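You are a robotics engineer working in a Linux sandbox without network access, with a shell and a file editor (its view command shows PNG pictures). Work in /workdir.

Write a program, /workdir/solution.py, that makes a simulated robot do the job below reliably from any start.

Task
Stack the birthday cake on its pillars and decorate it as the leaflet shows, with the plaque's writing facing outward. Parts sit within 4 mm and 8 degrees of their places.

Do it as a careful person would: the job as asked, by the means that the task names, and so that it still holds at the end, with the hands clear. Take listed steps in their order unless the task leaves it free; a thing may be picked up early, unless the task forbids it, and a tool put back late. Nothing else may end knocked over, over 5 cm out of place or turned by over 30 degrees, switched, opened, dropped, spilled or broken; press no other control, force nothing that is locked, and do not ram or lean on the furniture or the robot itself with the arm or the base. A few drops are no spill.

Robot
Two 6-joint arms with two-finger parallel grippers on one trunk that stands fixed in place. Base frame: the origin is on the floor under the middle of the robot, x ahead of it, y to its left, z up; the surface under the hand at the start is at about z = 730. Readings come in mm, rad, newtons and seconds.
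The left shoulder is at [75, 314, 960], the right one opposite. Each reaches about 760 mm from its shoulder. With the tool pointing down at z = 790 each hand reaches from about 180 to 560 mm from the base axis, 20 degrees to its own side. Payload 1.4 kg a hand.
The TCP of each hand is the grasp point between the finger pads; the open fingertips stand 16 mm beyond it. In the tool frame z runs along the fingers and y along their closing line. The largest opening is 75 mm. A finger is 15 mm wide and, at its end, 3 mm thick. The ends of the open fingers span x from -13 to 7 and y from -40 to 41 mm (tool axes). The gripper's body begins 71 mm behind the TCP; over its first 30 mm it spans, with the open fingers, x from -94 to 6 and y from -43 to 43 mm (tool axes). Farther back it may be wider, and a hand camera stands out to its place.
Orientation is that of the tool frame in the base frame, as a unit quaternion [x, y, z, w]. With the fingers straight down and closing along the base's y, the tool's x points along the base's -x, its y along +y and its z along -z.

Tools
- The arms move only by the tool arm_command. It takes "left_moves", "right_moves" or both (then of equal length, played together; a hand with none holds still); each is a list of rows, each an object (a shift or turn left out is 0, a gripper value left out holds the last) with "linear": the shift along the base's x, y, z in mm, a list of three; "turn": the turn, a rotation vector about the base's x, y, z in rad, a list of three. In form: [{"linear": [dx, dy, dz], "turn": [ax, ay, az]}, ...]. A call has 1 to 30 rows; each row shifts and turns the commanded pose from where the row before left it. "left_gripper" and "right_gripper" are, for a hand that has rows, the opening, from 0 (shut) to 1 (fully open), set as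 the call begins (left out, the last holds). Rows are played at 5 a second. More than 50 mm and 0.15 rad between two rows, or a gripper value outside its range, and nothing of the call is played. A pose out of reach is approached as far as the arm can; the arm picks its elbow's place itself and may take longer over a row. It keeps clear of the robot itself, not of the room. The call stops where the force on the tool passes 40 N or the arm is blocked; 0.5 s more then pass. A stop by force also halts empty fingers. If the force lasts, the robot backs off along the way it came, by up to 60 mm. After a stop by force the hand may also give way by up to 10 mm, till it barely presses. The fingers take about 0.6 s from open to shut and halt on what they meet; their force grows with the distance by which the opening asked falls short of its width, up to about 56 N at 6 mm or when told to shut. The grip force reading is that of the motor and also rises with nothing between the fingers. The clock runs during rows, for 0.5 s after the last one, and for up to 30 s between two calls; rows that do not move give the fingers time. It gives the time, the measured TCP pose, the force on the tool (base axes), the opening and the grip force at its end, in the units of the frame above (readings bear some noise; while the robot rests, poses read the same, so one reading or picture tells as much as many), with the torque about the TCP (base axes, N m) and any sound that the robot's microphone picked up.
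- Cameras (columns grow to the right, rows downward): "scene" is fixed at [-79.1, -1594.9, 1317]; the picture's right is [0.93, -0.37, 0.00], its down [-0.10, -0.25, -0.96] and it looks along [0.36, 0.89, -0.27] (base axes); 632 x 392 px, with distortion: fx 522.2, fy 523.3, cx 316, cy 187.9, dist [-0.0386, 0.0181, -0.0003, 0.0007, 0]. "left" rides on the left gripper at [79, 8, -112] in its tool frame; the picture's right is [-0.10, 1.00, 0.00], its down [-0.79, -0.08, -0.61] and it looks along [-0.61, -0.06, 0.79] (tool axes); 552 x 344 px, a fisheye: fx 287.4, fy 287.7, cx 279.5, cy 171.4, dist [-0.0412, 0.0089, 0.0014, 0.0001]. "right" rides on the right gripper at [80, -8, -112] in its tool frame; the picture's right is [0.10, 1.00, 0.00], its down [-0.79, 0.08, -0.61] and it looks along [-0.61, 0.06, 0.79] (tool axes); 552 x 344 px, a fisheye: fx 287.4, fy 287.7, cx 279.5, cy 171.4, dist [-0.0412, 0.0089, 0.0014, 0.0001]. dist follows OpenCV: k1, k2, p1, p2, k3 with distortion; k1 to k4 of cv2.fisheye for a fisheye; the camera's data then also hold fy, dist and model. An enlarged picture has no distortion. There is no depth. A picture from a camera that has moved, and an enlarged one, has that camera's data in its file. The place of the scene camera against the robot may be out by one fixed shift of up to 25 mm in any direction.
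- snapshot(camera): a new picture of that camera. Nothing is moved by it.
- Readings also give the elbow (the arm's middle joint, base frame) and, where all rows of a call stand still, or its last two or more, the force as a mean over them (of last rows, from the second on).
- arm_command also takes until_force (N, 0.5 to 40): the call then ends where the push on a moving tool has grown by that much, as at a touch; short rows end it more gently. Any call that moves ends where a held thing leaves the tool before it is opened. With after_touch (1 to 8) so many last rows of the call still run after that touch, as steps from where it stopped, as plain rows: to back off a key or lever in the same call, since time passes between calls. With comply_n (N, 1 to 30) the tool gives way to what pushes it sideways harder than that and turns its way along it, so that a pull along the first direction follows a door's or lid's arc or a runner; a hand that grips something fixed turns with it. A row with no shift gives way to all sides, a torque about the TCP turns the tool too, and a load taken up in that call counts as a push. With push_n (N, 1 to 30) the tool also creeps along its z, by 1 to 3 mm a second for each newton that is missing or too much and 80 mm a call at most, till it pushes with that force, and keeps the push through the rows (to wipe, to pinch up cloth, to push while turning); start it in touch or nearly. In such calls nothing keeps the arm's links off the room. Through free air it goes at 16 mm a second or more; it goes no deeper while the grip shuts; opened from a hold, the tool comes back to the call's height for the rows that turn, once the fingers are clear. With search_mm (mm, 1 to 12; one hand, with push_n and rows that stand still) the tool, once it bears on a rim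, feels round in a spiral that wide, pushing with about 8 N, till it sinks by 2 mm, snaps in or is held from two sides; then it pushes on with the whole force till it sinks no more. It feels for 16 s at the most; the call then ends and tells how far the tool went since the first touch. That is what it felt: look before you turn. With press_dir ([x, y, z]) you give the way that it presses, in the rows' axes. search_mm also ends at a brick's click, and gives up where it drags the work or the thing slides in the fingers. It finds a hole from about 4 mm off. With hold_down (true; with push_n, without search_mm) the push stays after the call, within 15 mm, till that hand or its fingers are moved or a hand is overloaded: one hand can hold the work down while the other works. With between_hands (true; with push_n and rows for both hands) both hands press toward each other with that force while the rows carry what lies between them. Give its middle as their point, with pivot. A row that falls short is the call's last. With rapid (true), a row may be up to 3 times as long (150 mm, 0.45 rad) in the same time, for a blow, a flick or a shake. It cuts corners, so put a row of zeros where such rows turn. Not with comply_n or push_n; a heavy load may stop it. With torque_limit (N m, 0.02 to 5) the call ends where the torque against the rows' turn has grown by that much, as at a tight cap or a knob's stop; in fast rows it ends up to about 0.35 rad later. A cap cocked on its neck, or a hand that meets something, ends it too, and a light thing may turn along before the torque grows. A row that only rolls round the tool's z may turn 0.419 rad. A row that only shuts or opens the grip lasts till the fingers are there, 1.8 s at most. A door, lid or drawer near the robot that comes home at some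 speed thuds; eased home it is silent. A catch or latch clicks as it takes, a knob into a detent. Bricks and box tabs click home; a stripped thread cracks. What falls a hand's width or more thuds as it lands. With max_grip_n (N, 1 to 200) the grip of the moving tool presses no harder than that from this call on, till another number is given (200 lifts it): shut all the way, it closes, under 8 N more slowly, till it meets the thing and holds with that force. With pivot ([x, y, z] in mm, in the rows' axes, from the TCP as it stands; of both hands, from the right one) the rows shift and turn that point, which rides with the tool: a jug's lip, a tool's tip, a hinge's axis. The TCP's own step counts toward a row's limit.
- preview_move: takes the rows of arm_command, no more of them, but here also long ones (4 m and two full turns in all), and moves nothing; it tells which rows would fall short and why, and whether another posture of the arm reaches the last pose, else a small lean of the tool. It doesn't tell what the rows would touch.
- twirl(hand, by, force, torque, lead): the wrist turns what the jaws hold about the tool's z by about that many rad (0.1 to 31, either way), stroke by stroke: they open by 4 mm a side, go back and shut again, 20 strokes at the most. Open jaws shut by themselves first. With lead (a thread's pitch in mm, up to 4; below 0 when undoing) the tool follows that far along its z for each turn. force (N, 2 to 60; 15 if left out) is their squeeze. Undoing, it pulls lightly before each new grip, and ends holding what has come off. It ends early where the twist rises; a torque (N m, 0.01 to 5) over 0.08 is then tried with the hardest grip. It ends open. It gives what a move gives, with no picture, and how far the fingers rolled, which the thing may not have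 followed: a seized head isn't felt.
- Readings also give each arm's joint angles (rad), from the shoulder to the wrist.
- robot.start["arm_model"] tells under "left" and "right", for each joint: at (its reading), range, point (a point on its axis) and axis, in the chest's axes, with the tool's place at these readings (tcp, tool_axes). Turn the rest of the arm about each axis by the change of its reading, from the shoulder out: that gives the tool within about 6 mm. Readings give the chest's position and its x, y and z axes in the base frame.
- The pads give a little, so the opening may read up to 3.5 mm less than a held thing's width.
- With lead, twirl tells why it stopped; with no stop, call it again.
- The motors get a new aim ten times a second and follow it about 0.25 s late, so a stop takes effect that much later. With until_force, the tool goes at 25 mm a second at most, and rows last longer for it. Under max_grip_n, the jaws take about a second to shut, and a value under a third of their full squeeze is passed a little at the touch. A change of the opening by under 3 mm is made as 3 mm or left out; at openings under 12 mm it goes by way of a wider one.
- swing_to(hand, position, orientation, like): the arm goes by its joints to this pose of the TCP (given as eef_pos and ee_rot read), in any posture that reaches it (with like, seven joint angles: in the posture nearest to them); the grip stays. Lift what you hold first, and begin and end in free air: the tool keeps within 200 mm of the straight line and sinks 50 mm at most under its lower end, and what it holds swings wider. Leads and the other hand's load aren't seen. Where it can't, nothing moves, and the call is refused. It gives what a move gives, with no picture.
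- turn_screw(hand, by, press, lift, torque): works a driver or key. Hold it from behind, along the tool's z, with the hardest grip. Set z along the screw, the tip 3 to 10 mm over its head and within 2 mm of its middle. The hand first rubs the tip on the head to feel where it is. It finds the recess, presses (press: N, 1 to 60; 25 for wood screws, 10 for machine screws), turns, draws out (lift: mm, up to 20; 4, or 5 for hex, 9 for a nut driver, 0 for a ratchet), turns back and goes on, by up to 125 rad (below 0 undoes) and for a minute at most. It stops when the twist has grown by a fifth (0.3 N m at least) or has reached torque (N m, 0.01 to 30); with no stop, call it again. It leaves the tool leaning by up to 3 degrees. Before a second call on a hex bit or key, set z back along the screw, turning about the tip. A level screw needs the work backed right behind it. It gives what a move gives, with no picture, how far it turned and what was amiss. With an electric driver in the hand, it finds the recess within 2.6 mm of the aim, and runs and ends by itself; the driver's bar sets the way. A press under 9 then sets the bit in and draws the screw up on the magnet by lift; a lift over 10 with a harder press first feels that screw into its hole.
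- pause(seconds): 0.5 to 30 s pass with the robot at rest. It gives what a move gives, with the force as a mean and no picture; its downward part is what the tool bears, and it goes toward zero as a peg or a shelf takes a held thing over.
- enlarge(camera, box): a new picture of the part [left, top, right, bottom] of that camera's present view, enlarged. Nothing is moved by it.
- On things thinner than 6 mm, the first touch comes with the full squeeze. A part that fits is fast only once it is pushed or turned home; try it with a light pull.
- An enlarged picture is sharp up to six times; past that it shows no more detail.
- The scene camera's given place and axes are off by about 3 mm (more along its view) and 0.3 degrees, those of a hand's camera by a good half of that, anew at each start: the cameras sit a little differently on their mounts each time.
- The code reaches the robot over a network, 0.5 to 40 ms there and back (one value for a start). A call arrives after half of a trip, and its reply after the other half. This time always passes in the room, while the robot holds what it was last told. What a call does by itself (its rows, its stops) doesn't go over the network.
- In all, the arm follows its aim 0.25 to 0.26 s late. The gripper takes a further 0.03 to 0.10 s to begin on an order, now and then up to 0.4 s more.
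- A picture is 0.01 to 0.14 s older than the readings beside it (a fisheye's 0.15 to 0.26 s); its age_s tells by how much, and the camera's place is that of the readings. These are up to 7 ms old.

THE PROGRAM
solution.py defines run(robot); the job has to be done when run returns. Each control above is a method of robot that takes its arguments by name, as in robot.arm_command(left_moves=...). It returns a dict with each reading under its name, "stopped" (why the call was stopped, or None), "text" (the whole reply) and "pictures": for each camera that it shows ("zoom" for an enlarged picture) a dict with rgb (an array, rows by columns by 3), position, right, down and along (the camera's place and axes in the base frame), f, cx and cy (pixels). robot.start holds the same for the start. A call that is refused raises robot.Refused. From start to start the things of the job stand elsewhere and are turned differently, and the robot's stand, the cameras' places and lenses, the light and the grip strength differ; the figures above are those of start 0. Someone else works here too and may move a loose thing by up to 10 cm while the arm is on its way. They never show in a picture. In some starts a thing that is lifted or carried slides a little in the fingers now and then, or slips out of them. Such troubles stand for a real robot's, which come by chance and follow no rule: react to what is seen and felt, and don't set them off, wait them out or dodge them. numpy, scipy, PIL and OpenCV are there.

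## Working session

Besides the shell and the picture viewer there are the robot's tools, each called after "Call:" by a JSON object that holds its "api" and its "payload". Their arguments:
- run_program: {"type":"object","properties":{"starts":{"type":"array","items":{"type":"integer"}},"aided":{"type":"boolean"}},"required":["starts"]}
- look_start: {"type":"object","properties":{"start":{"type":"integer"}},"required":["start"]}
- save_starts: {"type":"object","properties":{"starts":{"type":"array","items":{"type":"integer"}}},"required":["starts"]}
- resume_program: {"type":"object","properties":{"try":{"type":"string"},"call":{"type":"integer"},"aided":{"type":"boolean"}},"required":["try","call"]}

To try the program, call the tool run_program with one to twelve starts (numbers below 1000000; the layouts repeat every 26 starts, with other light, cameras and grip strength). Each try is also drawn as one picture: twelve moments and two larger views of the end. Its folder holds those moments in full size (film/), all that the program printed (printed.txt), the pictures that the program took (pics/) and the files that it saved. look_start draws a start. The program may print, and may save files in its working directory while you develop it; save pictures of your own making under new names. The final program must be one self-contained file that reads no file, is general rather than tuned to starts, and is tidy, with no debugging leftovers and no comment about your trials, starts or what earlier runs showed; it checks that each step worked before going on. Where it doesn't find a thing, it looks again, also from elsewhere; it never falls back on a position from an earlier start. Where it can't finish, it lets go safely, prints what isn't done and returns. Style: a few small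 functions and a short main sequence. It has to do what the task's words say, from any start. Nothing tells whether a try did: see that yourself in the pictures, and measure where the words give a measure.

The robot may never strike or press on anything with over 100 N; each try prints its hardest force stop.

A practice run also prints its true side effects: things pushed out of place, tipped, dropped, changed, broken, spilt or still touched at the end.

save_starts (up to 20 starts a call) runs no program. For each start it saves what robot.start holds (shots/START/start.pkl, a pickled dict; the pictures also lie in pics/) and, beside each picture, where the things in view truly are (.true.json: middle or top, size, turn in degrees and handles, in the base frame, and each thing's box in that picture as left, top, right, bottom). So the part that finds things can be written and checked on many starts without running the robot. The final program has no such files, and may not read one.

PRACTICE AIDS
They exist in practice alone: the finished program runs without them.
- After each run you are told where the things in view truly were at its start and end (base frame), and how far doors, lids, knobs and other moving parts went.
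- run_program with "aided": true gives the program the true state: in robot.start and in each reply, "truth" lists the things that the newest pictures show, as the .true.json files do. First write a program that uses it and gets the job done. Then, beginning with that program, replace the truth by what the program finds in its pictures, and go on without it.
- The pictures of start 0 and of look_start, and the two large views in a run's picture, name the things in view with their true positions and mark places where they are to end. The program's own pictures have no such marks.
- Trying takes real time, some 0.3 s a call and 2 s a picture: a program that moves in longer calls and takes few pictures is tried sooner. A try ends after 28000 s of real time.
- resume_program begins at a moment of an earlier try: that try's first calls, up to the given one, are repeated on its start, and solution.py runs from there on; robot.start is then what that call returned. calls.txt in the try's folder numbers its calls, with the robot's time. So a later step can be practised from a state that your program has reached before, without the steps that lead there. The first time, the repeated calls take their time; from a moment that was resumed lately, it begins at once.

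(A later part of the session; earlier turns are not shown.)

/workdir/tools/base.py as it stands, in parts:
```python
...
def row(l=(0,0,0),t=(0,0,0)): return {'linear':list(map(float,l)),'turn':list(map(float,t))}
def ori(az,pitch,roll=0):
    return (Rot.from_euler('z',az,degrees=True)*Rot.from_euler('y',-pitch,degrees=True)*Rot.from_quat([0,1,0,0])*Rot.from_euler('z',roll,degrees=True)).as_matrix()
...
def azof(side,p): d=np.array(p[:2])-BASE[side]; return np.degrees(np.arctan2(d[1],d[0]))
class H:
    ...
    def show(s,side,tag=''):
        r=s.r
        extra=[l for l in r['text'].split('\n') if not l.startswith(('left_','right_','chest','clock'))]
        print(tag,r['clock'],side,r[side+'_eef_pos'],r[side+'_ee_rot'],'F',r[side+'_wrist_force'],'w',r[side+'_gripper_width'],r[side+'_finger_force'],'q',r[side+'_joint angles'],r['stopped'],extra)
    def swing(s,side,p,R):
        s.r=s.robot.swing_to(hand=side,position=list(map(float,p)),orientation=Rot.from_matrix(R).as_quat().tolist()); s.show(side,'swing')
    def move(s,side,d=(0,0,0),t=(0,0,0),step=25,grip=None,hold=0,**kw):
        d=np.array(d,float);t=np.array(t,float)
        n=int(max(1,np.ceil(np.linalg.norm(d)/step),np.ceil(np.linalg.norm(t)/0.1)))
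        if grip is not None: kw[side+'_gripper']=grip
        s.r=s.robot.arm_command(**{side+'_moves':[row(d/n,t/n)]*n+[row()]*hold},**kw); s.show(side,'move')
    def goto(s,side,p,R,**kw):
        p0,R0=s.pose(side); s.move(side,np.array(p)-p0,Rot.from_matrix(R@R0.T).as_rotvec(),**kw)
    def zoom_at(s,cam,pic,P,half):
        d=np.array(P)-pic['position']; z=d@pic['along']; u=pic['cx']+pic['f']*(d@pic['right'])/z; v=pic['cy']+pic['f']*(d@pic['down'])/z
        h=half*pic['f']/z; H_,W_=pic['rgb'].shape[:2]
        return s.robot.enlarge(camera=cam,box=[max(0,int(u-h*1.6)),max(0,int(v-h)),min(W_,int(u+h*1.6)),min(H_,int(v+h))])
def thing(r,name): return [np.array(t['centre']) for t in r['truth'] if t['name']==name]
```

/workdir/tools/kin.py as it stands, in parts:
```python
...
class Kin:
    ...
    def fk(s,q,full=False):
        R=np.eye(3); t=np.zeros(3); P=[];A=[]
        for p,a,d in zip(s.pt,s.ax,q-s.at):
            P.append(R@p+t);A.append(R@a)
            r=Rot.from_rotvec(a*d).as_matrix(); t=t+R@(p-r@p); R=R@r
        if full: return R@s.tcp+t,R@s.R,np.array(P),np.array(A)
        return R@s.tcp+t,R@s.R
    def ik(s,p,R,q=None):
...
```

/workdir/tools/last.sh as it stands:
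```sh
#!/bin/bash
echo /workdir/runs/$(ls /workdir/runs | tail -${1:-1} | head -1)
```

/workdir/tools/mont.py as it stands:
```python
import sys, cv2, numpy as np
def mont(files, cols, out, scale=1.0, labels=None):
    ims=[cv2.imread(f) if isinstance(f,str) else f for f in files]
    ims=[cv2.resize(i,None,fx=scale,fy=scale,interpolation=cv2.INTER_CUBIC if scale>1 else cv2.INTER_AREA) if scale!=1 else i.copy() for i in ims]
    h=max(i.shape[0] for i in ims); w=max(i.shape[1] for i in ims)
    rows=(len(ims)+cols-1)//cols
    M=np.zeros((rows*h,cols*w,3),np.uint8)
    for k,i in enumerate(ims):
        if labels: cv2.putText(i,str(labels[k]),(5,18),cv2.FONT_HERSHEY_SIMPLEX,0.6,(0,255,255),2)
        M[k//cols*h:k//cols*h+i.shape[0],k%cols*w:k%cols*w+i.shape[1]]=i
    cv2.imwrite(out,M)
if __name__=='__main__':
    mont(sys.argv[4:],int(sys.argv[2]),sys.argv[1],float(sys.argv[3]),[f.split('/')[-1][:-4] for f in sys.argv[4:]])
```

View /workdir/view/m1.png

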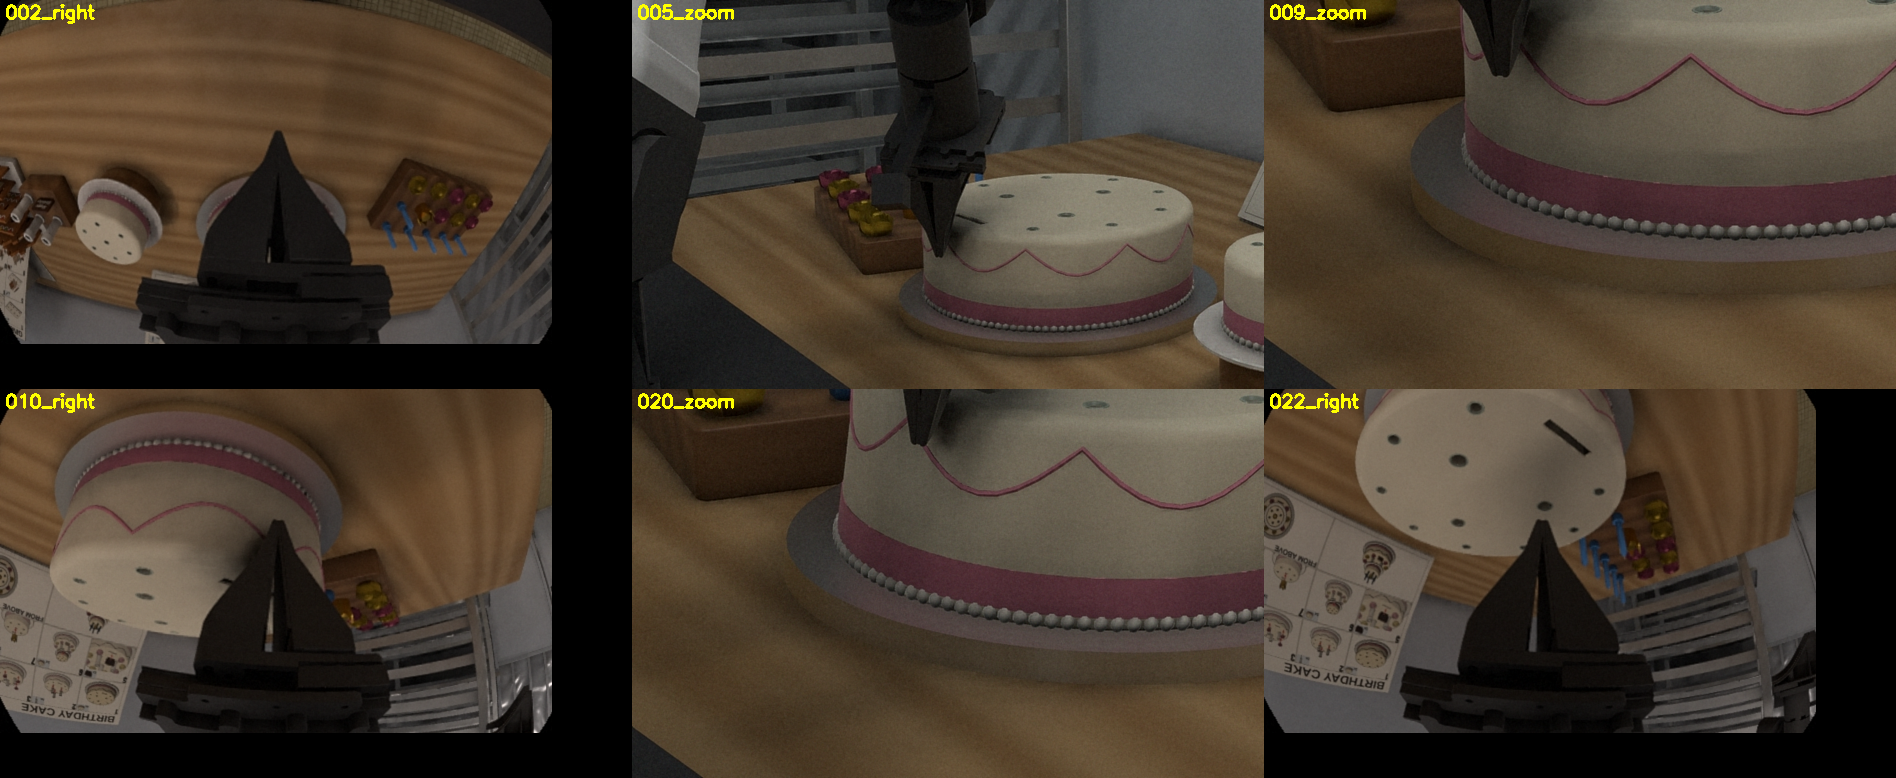

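```bash
cd /workdir; sed -i 's/if not l.startswith((.left_.,.right_.,.chest.,.clock.))\]/if not l.startswith(("left_","right_","chest","clock","left joints","right joints","stopped"))]/' tools/base.py; cat tools/base.py > solution.py; cat >> solution.py <<'E'
def run(robot):
    h=H(robot); sc=robot.start['pictures']['scene']
    r=robot.snapshot(camera='right'); print([ (t['name'],t['centre'],t['size'],t['yaw'],t['foot_top_z']) for t in r['truth'] if 'rose' not in t['name'] and 'candle' not in t['name']])
    h.swing('left',[330,330,900],ori(0,0))
    h.goto('left',[330,330,900],ori(0,0))
    h.zoom_at('scene',sc,[330,330,990],140)
    for name,k,z,w in (('pink sugar rose',0,778,.62),('blue candle',1,805,.4),('gold crown',0,783,.6)):
        r=robot.snapshot(camera='scene')
        p=thing(r,name)[k]; p[2]=z; R=ori(azof('left',p),20)
        h.goto('left',p+[0,0,80],R,grip=w)
        h.goto('left',p+[0,0,40],R)
        robot.snapshot(camera='left')
        h.goto('left',p,R,step=10); h.goto('left',p,R)
        robot.enlarge(camera='left',box=[200,60,360,220])
        h.move('left',grip=0,hold=5,max_grip_n=15)
        robot.enlarge(camera='left',box=[200,60,360,220])
        h.move('left',[0,0,90],step=10)
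        robot.enlarge(camera='left',box=[220,50,340,170])
        r=h.zoom_at('scene',sc,p+[0,0,75],50)
        print([t for t in r['truth'] if t['centre'][2]>815])
        h.move('left',[0,0,-90],step=10,until_force=8)
        h.move('left',grip=w,hold=3)
        h.move('left',[0,0,90])
E
```

```text
(no output)
```

Call:
{"api": "run_program", "payload": {"starts": [7], "aided": true}}

```text
start 7: the program ran to its end; ended at 54 s after 49 calls; force stops 0; side effects: none; picture: runs/007_start7/film.png
truly, at the start (base frame, mm): large cake tier middle [566.0, -34.0, 775.0], turned -84.0 degrees; small cake tier middle [550.0, -293.0, 807.0], turned -87.0 degrees; pink sugar rose middle [400.0, 349.0, 760.0], turned -62.0 degrees; yellow sugar rose middle [425.0, 304.0, 760.0], turned -62.0 degrees; pink sugar rose middle [449.0, 258.0, 760.0], turned -62.0 degrees; yellow sugar rose middle [474.0, 212.0, 760.0], turned -62.0 degrees; yellow sugar rose middle [499.0, 167.0, 760.0], turned -62.0 degrees; pink sugar rose middle [445.0, 374.0, 760.0], turned -62.0 degrees; yellow sugar rose middle [470.0, 328.0, 760.0], turned -62.0 degrees; pink sugar rose middle [494.0, 282.0, 760.0], turned -62.0 degrees; gold crown middle [519.0, 237.0, 765.0], turned -62.0 degrees; blue candle middle [544.0, 191.0, 782.0], turned -62.0 degrees; blue candle middle [490.0, 398.0, 782.0], turned -62.0 degrees; blue candle middle [514.0, 352.0, 782.0], turned -62.0 degrees; blue candle middle [539.0, 307.0, 782.0], turned -62.0 degrees; blue candle middle [564.0, 261.0, 782.0], turned -62.0 degrees
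truly, at the end (base frame, mm): large cake tier middle [566.0, -34.0, 775.0], turned -84.0 degrees; small cake tier middle [550.0, -293.0, 807.0], turned -87.0 degrees; pink sugar rose middle [354.0, 322.0, 752.0], turned -56.0 degrees; yellow sugar rose middle [421.0, 300.0, 760.0], turned -60.0 degrees; pink sugar rose middle [447.0, 255.0, 760.0], turned -60.0 degrees; yellow sugar rose middle [473.0, 210.0, 760.0], turned -60.0 degrees; yellow sugar rose middle [499.0, 165.0, 760.0], turned -60.0 degrees; pink sugar rose middle [439.0, 370.0, 760.0], turned -60.0 degrees; yellow sugar rose middle [465.0, 326.0, 760.0], turned -60.0 degrees; pink sugar rose middle [491.0, 281.0, 760.0], turned -60.0 degrees; gold crown middle [516.0, 235.0, 765.0], turned -57.0 degrees; blue candle middle [543.0, 190.0, 782.0], turned -60.0 degrees; blue candle middle [483.0, 396.0, 782.0], turned -58.0 degrees; blue candle middle [509.0, 351.0, 782.0], turned -60.0 degrees; blue candle middle [535.0, 306.0, 782.0], turned -60.0 degrees; blue candle middle [561.0, 261.0, 782.0], turned -59.0 degrees
 1.716, 0.442, 1.569, -0.002] None []
move 26.9 left [481.8, 400.1, 797.9] [-0.112, 0.979, 0.025, 0.17] F [1.6, 0.0, 0.7] w 6.4 43.6 q [-0.229, 0.644, 0.0, 1.717, 0.433, 1.581, -0.003] None []
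move 29.3 left [477.9, 399.2, 866.7] [-0.112, 0.981, 0.024, 0.156] F [1.3, -0.2, -1.3] w 6.4 43.5 q [-0.229, 0.543, 0.0, 1.581, 0.702, 1.581, -0.002] None []
[{'name': 'blue candle', 'centre': [478.0, 395.0, 850.0], 'size': [15.0, 15.0, 79.0], 'yaw': -59.0, 'tilt': 2, 'foot_top_z': [810.0, 890.0]}]
move 33.5 left [483.1, 400.7, 814.6] [-0.112, 0.978, 0.026, 0.175] F [-1.4, -0.7, 5.0] w 6.4 43.3 q [-0.229, 0.609, 0.0, 1.703, 0.473, 1.581, -0.003] None []
move 35.0 left [483.8, 400.9, 804.0] [-0.113, 0.978, 0.026, 0.172] F [-0.3, 0.0, 1.2] w 30.4 0.0 q [-0.229, 0.635, 0.0, 1.705, 0.45, 1.581, -0.003] None []
move 36.3 left [479.7, 399.7, 871.0] [-0.112, 0.98, 0.025, 0.165] F [0.3, -0.8, -0.3] w 30.4 0.1 q [-0.229, 0.529, 0.0, 1.587, 0.691, 1.581, -0.002] None []
move 38.3 left [517.1, 239.4, 882.7] [0.062, 0.98, -0.011, 0.188] F [-3.3, 0.2, -0.2] w 45.4 0.1 q [0.133, 0.593, 0.0, 1.443, 0.726, 1.576, 0.007] None []
move 39.4 left [515.6, 238.2, 829.1] [0.063, 0.985, -0.009, 0.161] F [-0.5, 0.2, 0.9] w 45.4 0.0 q [0.136, 0.698, 0.0, 1.484, 0.637, 1.574, 0.007] None []
move 41.0 left [521.6, 236.9, 784.5] [0.067, 0.981, -0.01, 0.179] F [-0.5, 0.3, 2.0] w 45.4 0.0 q [0.136, 0.766, 0.0, 1.564, 0.45, 1.574, 0.0] None []
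move 41.9 left [520.3, 235.7, 782.3] [0.07, 0.981, -0.011, 0.179] F [0.0, -0.3, 1.0] w 45.4 0.0 q [0.14, 0.766, 0.0, 1.574, 0.44, 1.574, -0.002] None []
move 44.9 left [519.5, 233.4, 781.7] [0.072, 0.981, -0.016, 0.179] F [-0.8, 0.2, 2.9] w 27.8 10.3 q [0.141, 0.768, 0.0, 1.576, 0.438, 1.562, -0.003] None []
move 47.3 left [511.7, 233.5, 839.8] [0.073, 0.985, -0.017, 0.153] F [0.4, 0.4, -1.9] w 27.8 10.5 q [0.141, 0.684, 0.0, 1.459, 0.688, 1.559, -0.005] None []
[{'name': 'gold crown', 'centre': [509.0, 237.0, 822.0], 'size': [31.0, 31.0, 55.0], 'yaw': -57.0, 'tilt': 1, 'foot_top_z': [794.0, 850.0]}]
move 51.5 left [517.1, 232.3, 782.3] [0.074, 0.982, -0.018, 0.174] F [-0.2, -0.6, 1.5] w 27.8 10.5 q [0.143, 0.764, 0.0, 1.576, 0.45, 1.559, -0.003] None []
move 53.0 left [518.0, 232.1, 781.8] [0.073, 0.981, -0.019, 0.178] F [0.6, 1.1, 2.6] w 44.8 0.2 q [0.143, 0.764, 0.0, 1.58, 0.438, 1.557, -0.003] None []
move 54.3 left [516.9, 232.4, 845.5] [0.073, 0.983, -0.018, 0.168] F [0.2, 0.7, -0.4] w 44.8 0.0 q [0.143, 0.672, 0.0, 1.463, 0.668, 1.557, -0.005] None []
```

```bash
cd /workdir; L=$(tools/last.sh); cut -c1-260 $L/printed.txt | head -24;  python3 tools/mont.py view/m1.png 5 0.7 $(ls $L/pics/*.png | grep -v 000_ | grep -v scene | tail -n +3)
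```

```text
[('large cake tier', [566.0, -34.0, 775.0], [280.0, 280.0, 90.0], -84.0, [730.0, 820.0]), ('small cake tier', [550.0, -293.0, 807.0], [168.0, 168.0, 74.0], -87.0, [770.0, 844.0]), ('gold crown', [519.0, 237.0, 765.0], [31.0, 31.0, 55.0], -62.0, [738.0, 793.0])
swing 1.2 left [328.9, 331.5, 906.7] [0.024, 1.0, 0.001, 0.0] F [1.0, -0.6, 0.2] w 74.9 0.0 q [-0.093, 0.199, 0.0, 1.899, 1.042, 1.573, -0.14] None []
move 2.0 left [332.2, 328.3, 900.9] [-0.011, 1.0, 0.001, 0.007] F [-0.2, -1.1, 1.2] w 74.9 0.1 q [-0.093, 0.204, 0.0, 1.915, 1.007, 1.571, -0.07] None []
move 3.4 left [394.2, 347.8, 858.2] [-0.071, 0.985, 0.011, 0.158] F [0.2, -1.1, 1.4] w 47.0 0.0 q [-0.143, 0.232, 0.0, 2.059, 0.534, 1.571, 0.002] None []
move 4.3 left [400.8, 349.0, 815.6] [-0.077, 0.982, 0.011, 0.173] F [0.1, 0.6, 0.9] w 47.0 0.1 q [-0.145, 0.323, 0.0, 2.145, 0.325, 1.571, 0.01] None []
move 5.7 left [405.7, 350.2, 782.0] [-0.076, 0.98, 0.012, 0.184] F [-1.1, -0.9, 3.8] w 47.0 0.0 q [-0.147, 0.415, 0.0, 2.19, 0.166, 1.569, 0.009] None []
move 6.4 left [405.7, 350.1, 781.7] [-0.075, 0.98, 0.012, 0.184] F [-0.4, -0.9, 5.7] w 47.0 0.1 q [-0.145, 0.415, 0.0, 2.19, 0.164, 1.571, 0.009] None []
move 9.4 left [406.5, 350.2, 781.5] [-0.071, 0.98, 0.01, 0.185] F [-0.8, -0.2, 5.9] w 30.1 12.2 q [-0.147, 0.417, 0.0, 2.19, 0.161, 1.566, 0.0] None []
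move 11.8 left [397.4, 347.9, 846.9] [-0.071, 0.984, 0.009, 0.163] F [0.1, -0.4, -2.0] w 29.8 11.7 q [-0.143, 0.257, 0.0, 2.082, 0.475, 1.564, 0.0] None []
[{'name': 'pink sugar rose', 'centre': [391.0, 346.0, 825.0], 'size': [32.0, 32.0, 44.0], 'yaw': -65.0, 'tilt': 11, 'foot_top_z': [800.0, 850.0]}]
move 15.4 left [401.3, 348.4, 804.9] [-0.071, 0.982, 0.009, 0.176] F [0.1, -0.2, 3.1] w 29.8 11.6 q [-0.145, 0.347, 0.0, 2.164, 0.276, 1.564, 0.0] stopped in row 8 (left hand): the force on the tool changed by as much as was asked; the commanded pose now lies 
move 17.1 left [401.2, 348.0, 804.9] [-0.07, 0.982, 0.01, 0.176] F [0.2, -0.7, -0.4] w 46.7 0.0 q [-0.143, 0.347, 0.0, 2.164, 0.276, 1.566, 0.0] None []
move 18.5 left [396.7, 346.5, 884.1] [-0.069, 0.983, 0.009, 0.168] F [-0.3, -0.4, -1.3] w 46.7 0.1 q [-0.14, 0.183, 0.0, 2.011, 0.611, 1.566, 0.002] None []
move 20.1 left [488.7, 395.9, 898.7] [-0.107, 0.976, 0.019, 0.191] F [-2.5, -1.1, -1.2] w 31.7 0.1 q [-0.222, 0.487, 0.0, 1.545, 0.724, 1.566, -0.002] None []
move 21.2 left [481.0, 395.4, 851.2] [-0.11, 0.981, 0.016, 0.161] F [0.4, -1.6, 2.0] w 31.7 0.0 q [-0.223, 0.565, 0.0, 1.611, 0.642, 1.567, -0.002] None []
move 22.8 left [488.3, 398.2, 805.8] [-0.111, 0.978, 0.019, 0.174] F [0.3, -0.6, 2.0] w 31.7 0.1 q [-0.227, 0.644, 0.0, 1.682, 0.463, 1.567, -0.002] None []
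move 23.5 left [481.8, 396.9, 798.1] [-0.111, 0.979, 0.018, 0.168] F [0.9, 0.6, 0.7] w 31.7 0.0 q [-0.227, 0.644, 0.0, 1.716, 0.442, 1.569, -0.002] None []
move 26.9 left [481.8, 400.1, 797.9] [-0.112, 0.979, 0.025, 0.17] F [1.6, 0.0, 0.7] w 6.4 43.6 q [-0.229, 0.644, 0.0, 1.717, 0.433, 1.581, -0.003] None []
move 29.3 left [477.9, 399.2, 866.7] [-0.112, 0.981, 0.024, 0.156] F [1.3, -0.2, -1.3] w 6.4 43.5 q [-0.229, 0.543, 0.0, 1.581, 0.702, 1.581, -0.002] None []
[{'name': 'blue candle', 'centre': [478.0, 395.0, 850.0], 'size': [15.0, 15.0, 79.0], 'yaw': -59.0, 'tilt': 2, 'foot_top_z': [810.0, 890.0]}]
move 33.5 left [483.1, 400.7, 814.6] [-0.112, 0.978, 0.026, 0.175] F [-1.4, -0.7, 5.0] w 6.4 43.3 q [-0.229, 0.609, 0.0, 1.703, 0.473, 1.581, -0.003] None []
move 35.0 left [483.8, 400.9, 804.0] [-0.113, 0.978, 0.026, 0.172] F [-0.3, 0.0, 1.2] w 30.4 0.0 q [-0.229, 0.635, 0.0, 1.705, 0.45, 1.581, -0.003] None []
move 36.3 left [479.7, 399.7, 871.0] [-0.112, 0.98, 0.025, 0.165] F [0.3, -0.8, -0.3] w 30.4 0.1 q [-0.229, 0.529, 0.0, 1.587, 0.691, 1.581, -0.002] None []
move 38.3 left [517.1, 239.4, 882.7] [0.062, 0.98, -0.011, 0.188] F [-3.3, 0.2, -0.2] w 45.4 0.1 q [0.133, 0.593, 0.0, 1.443, 0.726, 1.576, 0.007] None []
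```

View /workdir/view/m1.png

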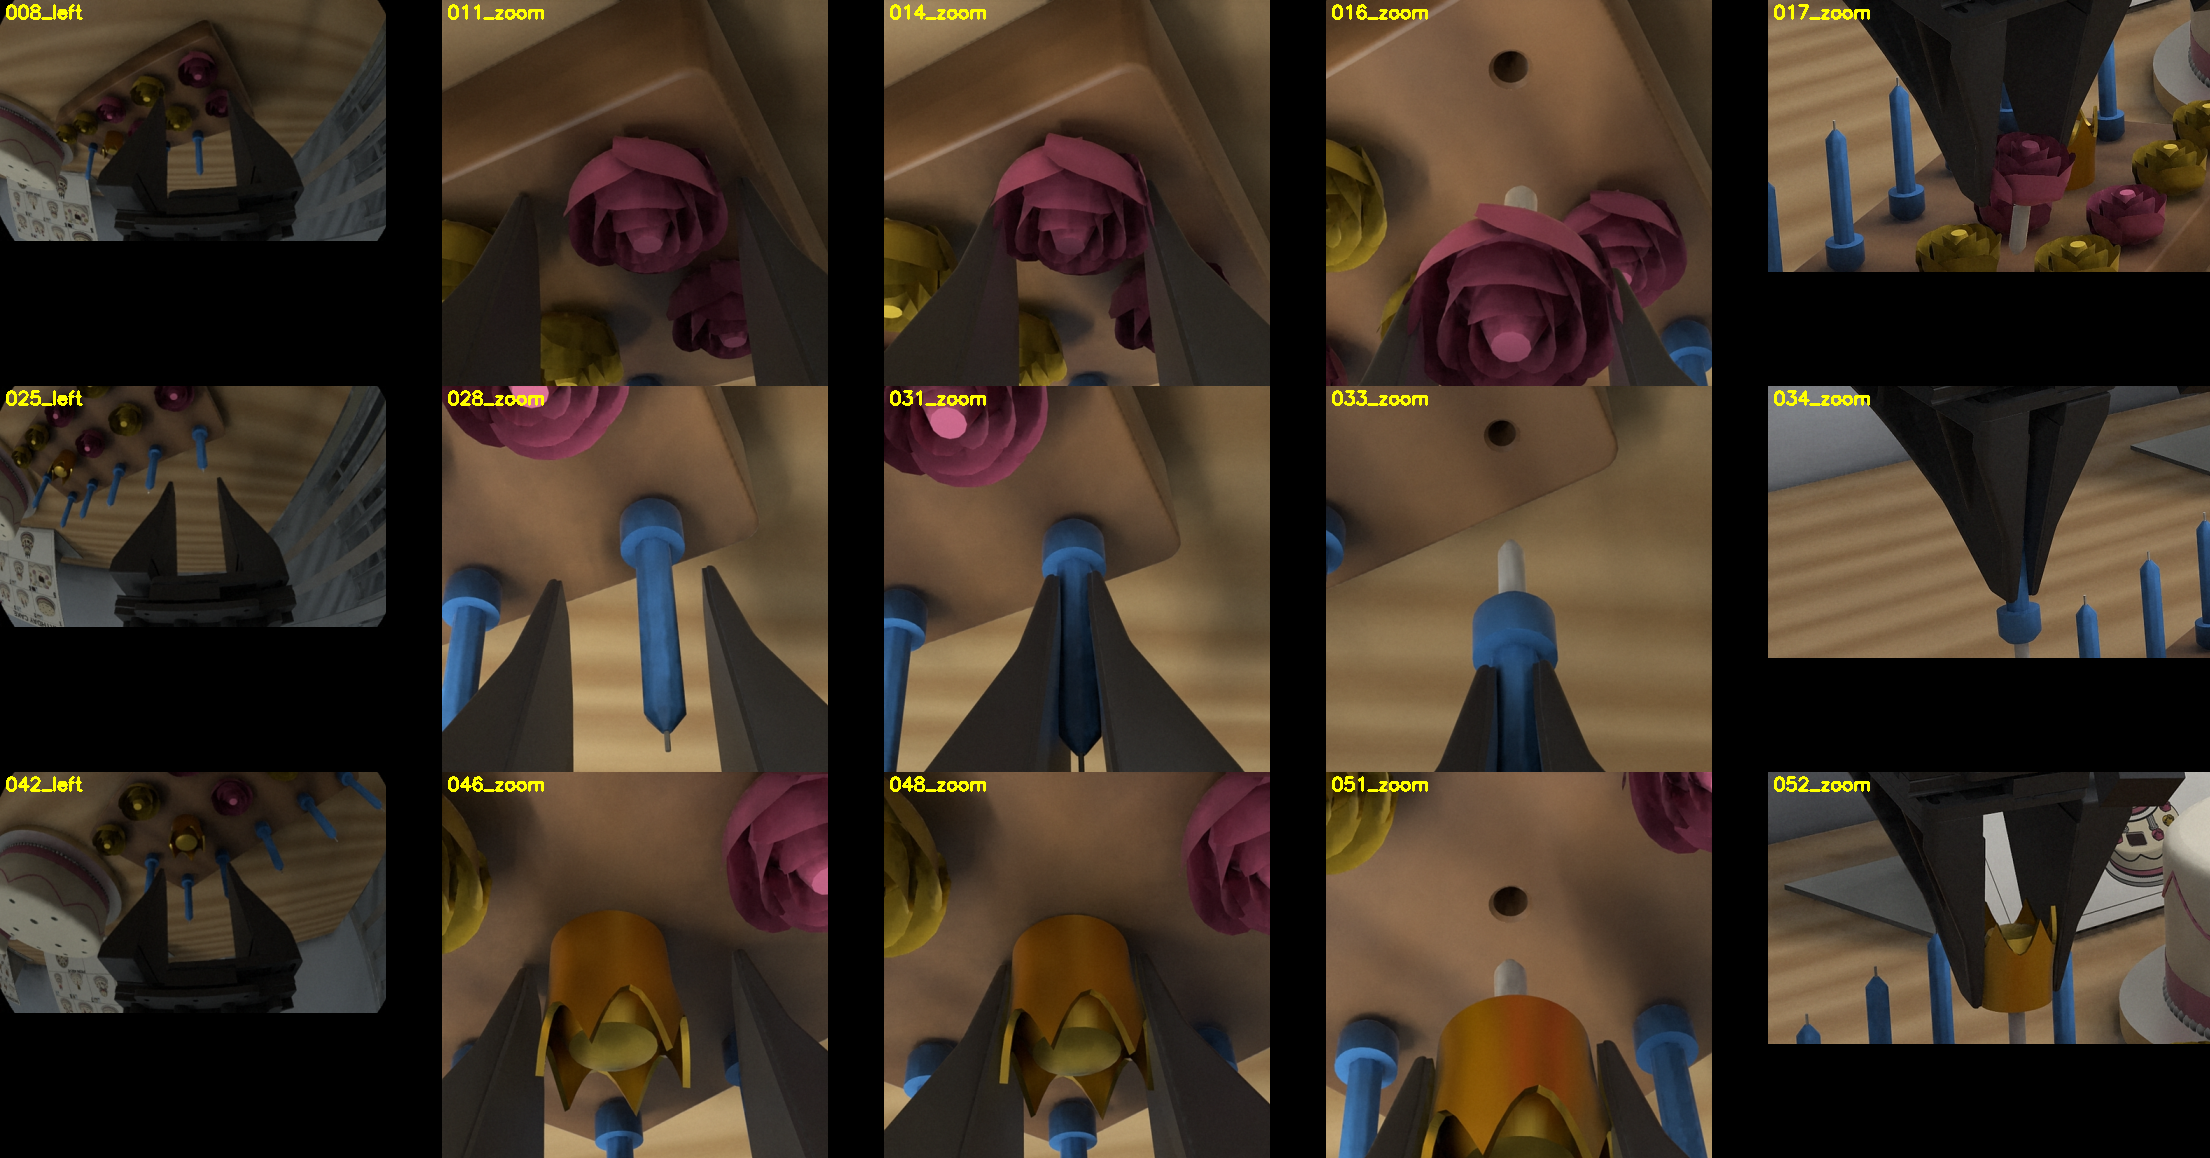

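```bash
cd /workdir; L=$(tools/last.sh); ls $L/pics | head -14; python3 - <<'E'
import cv2,numpy as np,sys
sys.path.insert(0,'tools')
from mont import mont
import glob
a=cv2.imread(sorted(glob.glob('runs/007_start7/pics/*zoom.png'))[0])
b=cv2.imread('shots/4/pics/000_scene.png'); c=cv2.imread('shots/1/pics/000_scene.png')[0:250,100:400]; d=cv2.imread('shots/6/pics/000_scene.png')[0:250,200:500]
g=lambda i:(255*(i/255.)**0.5).astype(np.uint8)
mont([g(a),g(b),g(cv2.resize(c,None,fx=1.6,fy=1.6)),g(cv2.resize(d,None,fx=1.6,fy=1.6))],2,'view/m1.png')
E
```

```text
000_left.json
000_left.png
000_right.json
000_right.png
000_scene.json
000_scene.png
001_right.json
001_right.png
004_zoom.json
004_zoom.png
005_scene.json
005_scene.png
008_left.json
008_left.png
```

View /workdir/view/m1.png

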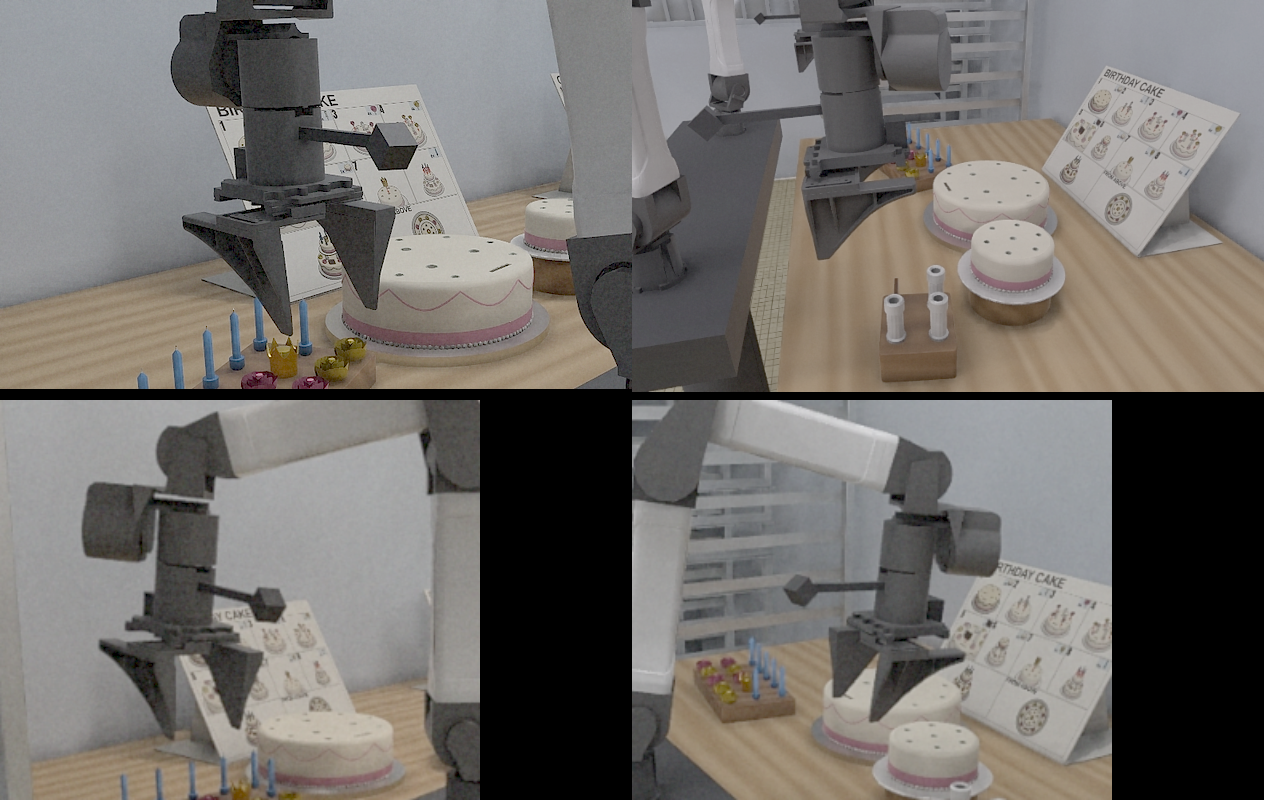

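```bash
cd /workdir
cat tools/base.py > solution.py; sed -n '1,/^def ori/p' tools/kin.py | head -n -1 >> solution.py; cat >> solution.py <<'E'
def run(robot):
    h=H(robot); log=[]
    c=thing(robot.start,'large cake tier')[0]
    for side in ('left','right'):
        k=Kin(robot.start,side); sg=1 if side=='left' else -1
        cmd=[None,None]
        def rec(tag,pics=None):
            log.append(dict(side=side,tag=tag,cp=cmd[0].copy(),cR=cmd[1].copy(),r={a:b for a,b in h.r.items() if a!='pictures'},pics=pics))
        def go(p,R,tag,step=25,hold=0):
            d=p-cmd[0]; t=Rot.from_matrix(R@cmd[1].T).as_rotvec()
            n=int(max(1,np.ceil(np.linalg.norm(d)/step),np.ceil(np.linalg.norm(t)/0.1)))
            h.r=robot.arm_command(**{side+'_moves':[row(d/n,t/n)]*n+[row()]*hold})
            if 'reach' in h.r['text']: h.show(side,'short')
            cmd[:]=[np.array(p,float),R]; rec(tag)
        p=np.array([420,sg*100.,930]); R=ori(azof(side,p),25)
        h.swing(side,p,R); cmd[:]=[p,R]; rec('swing')
        q0,_=k.ik(p,R)
        amp=np.array([.03,.06,.06,.08,.08,.08])
        for s in list(np.arange(1,7)/6)+list(np.arange(5,-7,-1)/6)+list(np.arange(-5,7)/6):
            go(*k.fk(q0+amp*s),'hyst')
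        h.r=robot.pause(seconds=2); rec('pause')
        for s in (-1,1,-1,0):
            go(*k.fk(q0+amp*s*1.5),'jump'); h.r=robot.pause(seconds=0.5); rec('pause'); h.r=robot.pause(seconds=1); rec('pause')
        rng=np.random.default_rng(1)
        n=0
        while n<16:
            p=np.r_[c[:2]+rng.uniform([-130,-80],[30,80]),rng.uniform(880,1000)]; R=ori(azof(side,p)+rng.uniform(-25,25),rng.uniform(5,45),rng.uniform(-25,25))
            q,e=k.ik(p,R,q0)
            if e>0.1 or q[2]<0.5 or abs(q[3])>1.45: continue
            n+=1
            go(p,R,'go',hold=2)
            rec('pic',[robot.snapshot(camera=side)['pictures'][side],robot.enlarge(camera=side,box=[130,0,430,300])['pictures']['zoom']])
        h.swing(side,[300,sg*400,980],ori(0,0))
    pickle.dump((robot.start,log),open('log.pkl','wb'))
E
```

```text
(no output)
```

Call:
{"api": "run_program", "payload": {"starts": [2], "aided": true}}

```text
start 2: the program ran to its end; ended at 160 s after 186 calls; force stops 1, the hardest at 40 N; side effects: none; picture: runs/008_start2/film.png
truly, at the start (base frame, mm): large cake tier middle [587.0, -20.0, 775.0], turned -89.0 degrees; small cake tier middle [552.0, -265.0, 807.0], turned -90.0 degrees; pink sugar rose middle [448.0, 371.0, 760.0], turned -88.0 degrees; yellow sugar rose middle [449.0, 319.0, 760.0], turned -88.0 degrees; pink sugar rose middle [451.0, 267.0, 760.0], turned -88.0 degrees; yellow sugar rose middle [453.0, 215.0, 760.0], turned -88.0 degrees; yellow sugar rose middle [454.0, 163.0, 760.0], turned -88.0 degrees; pink sugar rose middle [498.0, 373.0, 760.0], turned -88.0 degrees; yellow sugar rose middle [500.0, 321.0, 760.0], turned -88.0 degrees; pink sugar rose middle [502.0, 269.0, 760.0], turned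 -88.0 degrees; gold crown middle [504.0, 217.0, 765.0], turned -88.0 degrees; blue candle middle [505.0, 165.0, 782.0], turned -88.0 degrees; blue candle middle [549.0, 375.0, 782.0], turned -88.0 degrees; blue candle middle [551.0, 323.0, 782.0], turned -88.0 degrees; blue candle middle [553.0, 271.0, 782.0], turned -88.0 degrees; blue candle middle [555.0, 219.0, 782.0], turned -88.0 degrees
truly, at the end (base frame, mm): large cake tier middle [587.0, -20.0, 775.0], turned -89.0 degrees; small cake tier middle [552.0, -265.0, 807.0], turned -90.0 degrees; pink sugar rose middle [448.0, 371.0, 760.0], turned -88.0 degrees; yellow sugar rose middle [449.0, 319.0, 760.0], turned -88.0 degrees; pink sugar rose middle [451.0, 267.0, 760.0], turned -88.0 degrees; yellow sugar rose middle [453.0, 215.0, 760.0], turned -88.0 degrees; yellow sugar rose middle [454.0, 163.0, 760.0], turned -88.0 degrees; pink sugar rose middle [498.0, 373.0, 760.0], turned -88.0 degrees; yellow sugar rose middle [500.0, 321.0, 760.0], turned -88.0 degrees; pink sugar rose middle [502.0, 269.0, 760.0], turned -88.0 degrees; gold crown middle [504.0, 217.0, 765.0], turned -88.0 degrees; blue candle middle [505.0, 165.0, 782.0], turned -88.0 degrees; blue candle middle [549.0, 375.0, 782.0], turned -88.0 degrees; blue candle middle [551.0, 323.0, 782.0], turned -88.0 degrees; blue candle middle [553.0, 271.0, 782.0], turned -88.0 degrees; blue candle middle [555.0, 219.0, 782.0], turned -88.0 degrees
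swing 1.6 left [409.8, 104.9, 929.2] [0.265, 0.943, -0.049, 0.195] F [-2.6, 1.6, -0.3] w 75.0 0.0 q [0.511, 0.298, 0.0, 1.691, 0.745, 1.567, -0.035] None []
short 47.8 left [466.3, -30.0, 954.0] [0.492, 0.821, -0.093, 0.275] F [-2.1, 3.2, -0.4] w 75.0 0.1 q [0.681, 0.62, 0.0, 1.178, 0.763, 1.468, -0.37] None ['left hand out of reach, approached as far as the arm can: row 4 (row 4: the arm would meet the other arm; short by 8.0 mm and 0.087 rad)']
short 78.5 left [550.8, 134.9, 858.1] [0.367, 0.922, 0.084, 0.085] F [-1.5, 0.9, 1.3] w 75.0 0.1 q [0.408, 1.278, 0.0, 0.291, 1.407, 1.742, -0.363] None ["left hand out of reach, approached as far as the arm can: row 8 (row 8: the arm can't take that pose from this posture; short by 12.0 mm and 0.07 rad)", 'stops so far: 1, the hardest at 40 N']
swing 80.3 left [295.0, 401.2, 983.2] [0.01, 1.0, 0.004, -0.018] F [1.7, -0.3, 0.7] w 75.0 0.1 q [-0.335, 0.12, 0.0, 1.691, 1.361, 1.59, -0.354] None ['stops so far: 1, the hardest at 40 N']
swing 81.3 right [406.2, -106.3, 930.9] [-0.211, 0.959, 0.047, 0.18] F [1.0, -0.4, 0.1] w 75.0 0.0 q [0.508, 0.311, 0.0, 1.663, 0.794, 1.583, 0.072] None ['stops so far: 1, the hardest at 40 N']
swing 160.0 right [307.4, -402.5, 982.2] [0.004, 1.0, -0.009, 0.012] F [1.3, 0.1, 0.5] w 75.0 0.0 q [-0.333, 0.113, 0.0, 1.691, 1.307, 1.58, -0.325] None ['stops so far: 1, the hardest at 40 N']
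```

```bash
cd /workdir; L=$(tools/last.sh); ls $L; cat > tools/hy.py <<'E'
import sys,pickle,numpy as np
sys.path.insert(0,'tools')
from kin import *
np.set_printoptions(precision=1,suppress=True,linewidth=200)
start,log=pickle.load(open(sys.argv[1]+'/log.pkl','rb'))
for e in log:
    if e['tag']=='pic' or e['side']!='left': continue
    s=e['side'];k=Kin(start,s); r=e['r']
    q=np.array(r[s+'_joint angles'])[[0,1,3,4,5,6]]
    qc,_=k.ik(e['cp'],e['cR'],q); qm,_=k.ik(np.array(r[s+'_eef_pos']),Rot.from_quat(r[s+'_ee_rot']).as_matrix(),q)
    print(s[0],e['tag'],(1000*(qc-q)).round().astype(int),'ik-q',(1000*(qm-q)).round().astype(int),'dp',e['cp']-r[s+'_eef_pos'],r[s+'_wrist_force'])
E
python3 tools/hy.py $L
```

```text
calls.txt
film
film.png
log.pkl
pics
printed.txt
solution.py
l swing [ -4  17 -18 -28   4  35] ik-q [ 0  2 -2  2  0 -1] dp [10.2 -4.9  0.8] [-2.6, 1.6, -0.3]
l hyst [ 1 21 -8 -5 15 16] ik-q [ 1 -2  2 -1  1 -1] dp [ 3.4  0.2 -5.7] [-1.7, 1.7, 1.0]
l hyst [ 0 21  2  8 12 19] ik-q [-1  1 -2  4 -1 -1] dp [-2.2  2.4 -9.1] [-1.0, 0.3, 0.5]
l hyst [ 5 15 10 13 18 21] ik-q [ 0  0 -3  2  0 -2] dp [ -6.2   3.7 -10. ] [-0.7, 0.5, 1.2]
l hyst [ 9 18 17 18 15 20] ik-q [ 1 -1  1  0  1  1] dp [ -9.7   3.8 -12.6] [0.2, 0.5, 1.3]
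l hyst [ 7 16 20 13 12 14] ik-q [-1  1  0 -1 -1 -1] dp [ -9.9   4.1 -11.5] [0.5, 0.4, 1.1]
l hyst [ 8 19 12 17 14 19] ik-q [-1 -1 -1 -1  0 -2] dp [ -9.2   3.  -10.7] [0.9, 0.6, 0.6]
l hyst [3 9 2 1 0 5] ik-q [-1 -1  0  0  1  0] dp [-2.6 -0.8 -4.2] [-0.2, 1.6, -0.3]
l hyst [  0   1  -8 -10 -11  -8] ik-q [-1 -1  2 -1  0 -1] dp [ 3.2 -4.1  2. ] [-1.1, 0.6, -1.5]
l hyst [ -2  -9 -18 -13 -10 -12] ik-q [-2  0 -1 -1 -2 -1] dp [ 7.1 -5.   8.4] [-0.6, -0.4, -0.8]
l hyst [ -5 -18 -23 -16 -17 -18] ik-q [-1  1 -1  2  0  0] dp [10.  -5.9 13.7] [0.0, -0.2, -0.3]
l hyst [ -8 -28 -22 -17 -13 -18] ik-q [ 0 -1  0  0  1  2] dp [11.1 -4.3 17.5] [-0.5, -0.9, -0.7]
l hyst [ -8 -25 -25 -14 -14 -14] ik-q [ 0  1 -1  1  1  1] dp [10.9 -4.3 18. ] [-1.0, 0.5, -1.0]
l hyst [-11 -25 -25 -16 -17 -21] ik-q [-1  0  0 -1  1  1] dp [11.  -3.3 18.4] [-0.6, 0.9, -1.1]
l hyst [ -9 -28 -24 -15 -16 -20] ik-q [-1  0  0  1 -1 -1] dp [10.5 -3.6 19.6] [-0.6, -0.7, -1.3]
l hyst [ -7 -31 -20 -19 -12 -17] ik-q [-1 -1  1 -1 -1 -1] dp [ 9.7 -3.7 20.2] [-1.7, -0.3, -2.0]
l hyst [ -9 -30 -18 -25 -15 -16] ik-q [ 0  0  1 -1  0 -2] dp [10.2 -3.  20.3] [-0.3, 0.5, -0.6]
l hyst [-12 -28 -19 -22 -21 -20] ik-q [ 0  0  0  1  0 -1] dp [10.  -2.3 20.2] [0.0, -0.8, -1.5]
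l hyst [ -8 -29 -19 -21 -15 -19] ik-q [ 0  0  0  1  0 -1] dp [ 9.  -2.4 20.8] [-0.4, -0.5, -0.6]
l hyst [ -5 -18  -9  -6  -2  -2] ik-q [ 0 -1  1 -1  1  2] dp [ 3.9  0.  10.9] [0.4, -0.8, -0.7]
l hyst [-2 -8  1  7  9  9] ik-q [-1  0  0  1 -1  1] dp [-0.8  2.3  2.3] [-0.1, 0.0, 0.6]
l hyst [ 0  2  9 14 11 16] ik-q [ 0  2 -4  2  0  0] dp [-4.6  4.  -5.6] [0.6, -0.7, 0.8]
l hyst [ 5 11 18 15 17 20] ik-q [ 1 -1  3 -2  1  1] dp [ -6.9   3.9 -11.6] [-0.3, -0.5, 1.8]
l hyst [ 6 21  8 22 11 14] ik-q [-1  1 -2  2  1  0] dp [ -7.8   2.3 -13.1] [0.7, 0.9, 1.2]
l hyst [ 6 24 10 24 12 17] ik-q [0 1 1 1 0 0] dp [ -8.1   3.2 -13.7] [-0.3, 0.5, 1.0]
l hyst [ 8 21  9 20 11 16] ik-q [ 0 -1 -1  1  0  1] dp [ -7.8   2.3 -12.7] [0.3, 0.2, 0.9]
l hyst [ 7 19 14 19 14 17] ik-q [-1  0  0  1  0 -1] dp [ -8.9   3.1 -12.7] [-0.6, 0.7, -0.8]
l hyst [11 15 21 15 16 17] ik-q [-1  0  0  1 -2 -1] dp [-10.    2.9 -12.3] [0.9, 0.7, 1.5]
l hyst [ 7 18 17 14 15 20] ik-q [-1  0  1  0 -1 -1] dp [ -8.6   3.5 -11.7] [0.3, 0.5, 1.2]
l hyst [ 8 23  9 20 12 15] ik-q [-1  0  1  0  2  1] dp [ -8.6   2.6 -11.2] [0.2, -0.4, 0.5]
l hyst [ 8 17 12 19 16 21] ik-q [-1 -1  0  1  0  1] dp [ -8.8   3.5 -10. ] [0.7, 0.6, 0.4]
l pause [ 8 17 10 17 12 19] ik-q [ 0  0 -1  1 -1  0] dp [-8.3  3.  -9.5] [-0.4, 0.8, 0.0]
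l jump [ -7 -21 -24 -16 -22 -24] ik-q [ 0  0  0  0 -2 -2] dp [ 7.4 -2.9 20.4] [0.0, -1.3, -0.8]
l pause [ -7 -21 -24 -12 -13 -19] ik-q [ 0  0 -1  3  0 -2] dp [ 7.5 -1.5 19.8] [-0.5, 0.1, -1.1]
l pause [ -7 -21 -24 -12 -13 -19] ik-q [ 0 -1  1  0  0 -1] dp [ 7.3 -1.6 19.5] [-1.0, -0.7, -0.3]
l jump [ 7 14 14 13 15 22] ik-q [-1  1 -2  2  0 -2] dp [-8.4  3.4 -7.9] [-0.7, 0.6, 1.5]
l pause [ 7 14 12 11  9 10] ik-q [-1  0  0 -1 -1 -1] dp [-7.6  2.7 -7.5] [0.6, 0.8, 0.7]
l pause [ 7 14 12 11  9 10] ik-q [-1 -1  1 -2 -1 -1] dp [-7.4  2.7 -7.4] [1.0, 0.2, 0.0]
l jump [ -7 -26 -19 -24 -22 -17] ik-q [ 0  0  0  1  1 -1] dp [ 7.5 -3.7 21.5] [-0.1, -0.5, -0.7]
l pause [ -6 -26 -19 -21 -15 -10] ik-q [ 0  1 -2  0 -1  1] dp [ 6.8 -2.3 20.4] [0.0, -0.7, -1.0]
l pause [ -6 -26 -17 -19 -15 -10] ik-q [ 0 -1  0  1 -1  1] dp [ 6.6 -2.4 20. ] [0.4, -0.7, -0.6]
l jump [ 8 18 10 19 14 16] ik-q [0 0 0 0 0 0] dp [ -7.5   2.5 -11.9] [0.0, 0.2, 1.3]
l pause [ 8 18 10 15 11 16] ik-q [ 0 -1  1 -2  0 -1] dp [ -7.    1.5 -11.5] [0.6, 0.1, 0.6]
l pause [ 6 18 10 15 11 16] ik-q [-1 -1  2 -2  0  0] dp [ -6.9   1.6 -11.3] [0.5, 1.0, 0.8]
l go [  7  22 -16  14 -17 -20] ik-q [-1  1 -1  2  0 -1] dp [-3.1 -5.5 -6.2] [-2.7, 2.4, -1.8]
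l go [  97  218 -443  139  330  673] ik-q [-2 -1  2 -1  0  0] dp [ 21.3 -57.   28.6] [-2.1, 3.2, -0.4]
l go [  87  218 -474  163  312  681] ik-q [ 0 -2  4 -3  2  2] dp [ 22.8 -54.7  30.8] [-3.1, 2.2, -0.9]
l go [ 102   30 -189   20  296  672] ik-q [-1  0 -2  3 -1 -1] dp [ 18.7 -48.4  43.5] [2.9, -1.7, -0.2]
l go [ 109  174 -411  224  306  708] ik-q [ 0 -1  3 -2 -1  0] dp [ 17.  -49.6  25.7] [-3.4, 1.8, -1.8]
l go [ 106  -15 -101  -81  254  708] ik-q [-1  1 -2  2 -1  0] dp [ 11.9 -45.8  40.4] [4.4, -1.9, -0.4]
l go [ 114   45 -125  -42  315  708] ik-q [ 1  0 -1  2  3  2] dp [ 11.6 -52.1  21.7] [1.0, -0.1, 0.8]
l go [  89   68 -218  -12  259  689] ik-q [ 1  2 -4  2  0  1] dp [ 18.6 -43.7  25.9] [-3.8, 1.8, -0.2]
l go [  85   18 -143 -120  227  678] ik-q [ 0  2 -4  3  0 -2] dp [ 15.8 -53.7  44.9] [3.0, -2.8, 0.4]
l go [ 112   20 -172   22  298  715] ik-q [ 0 -2  1  0 -1 -1] dp [ 12.7 -43.3  40.6] [3.1, -2.0, 1.0]
l go [  64   99 -261  -52  194  643] ik-q [-1 -1  2 -3  0  0] dp [ 17.8 -48.3  26.1] [-3.8, 2.9, -0.4]
l go [ 109  162 -464  274  363  690] ik-q [0 1 0 2 0 0] dp [ 21.7 -45.7  50.8] [2.5, -1.0, 0.2]
l go [ 112  208 -526  330  303  691] ik-q [-1 -1  2 -3  0 -1] dp [ 10.1 -51.8  37.2] [1.1, -0.1, -0.2]
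l go [  81   73 -176  -68  271  634] ik-q [ 0  0 -1  0  1 -1] dp [ 23.4 -45.1  25.4] [-1.9, 1.2, 0.4]
l go [ 145 -124  120 -292 -136  862] ik-q [-1  0 -1 -1  2  2] dp [ -58.2 -125.8   55.7] [-1.7, 0.3, -1.3]
l go [ 170 -549  819 -525  -14  870] ik-q [ 1 -3  5 -3  2  0] dp [ -59.7 -110.3   55.2] [-1.5, 0.9, 1.3]
```

```bash
cd /workdir; L=runs/008_start2; python3 - <<'E'
import sys,pickle,numpy as np,cv2
sys.path.insert(0,'tools')
from mont import mont
start,log=pickle.load(open('runs/008_start2/log.pkl','rb'))
P=[e for e in log if e['tag']=='pic']
print([(p['f'],p['cx'],p['cy'],p['rgb'].shape) for p in P[20]['pics']])
mont([e['pics'][1]['rgb'][:,:,::-1] for e in P[16:24]],4,'view/m1.png',0.8)
E
```

```text
[(287.4, 279.5, 171.4, (344, 552, 3)), (398.3, 274.6, 324.3, (552, 552, 3))]
```

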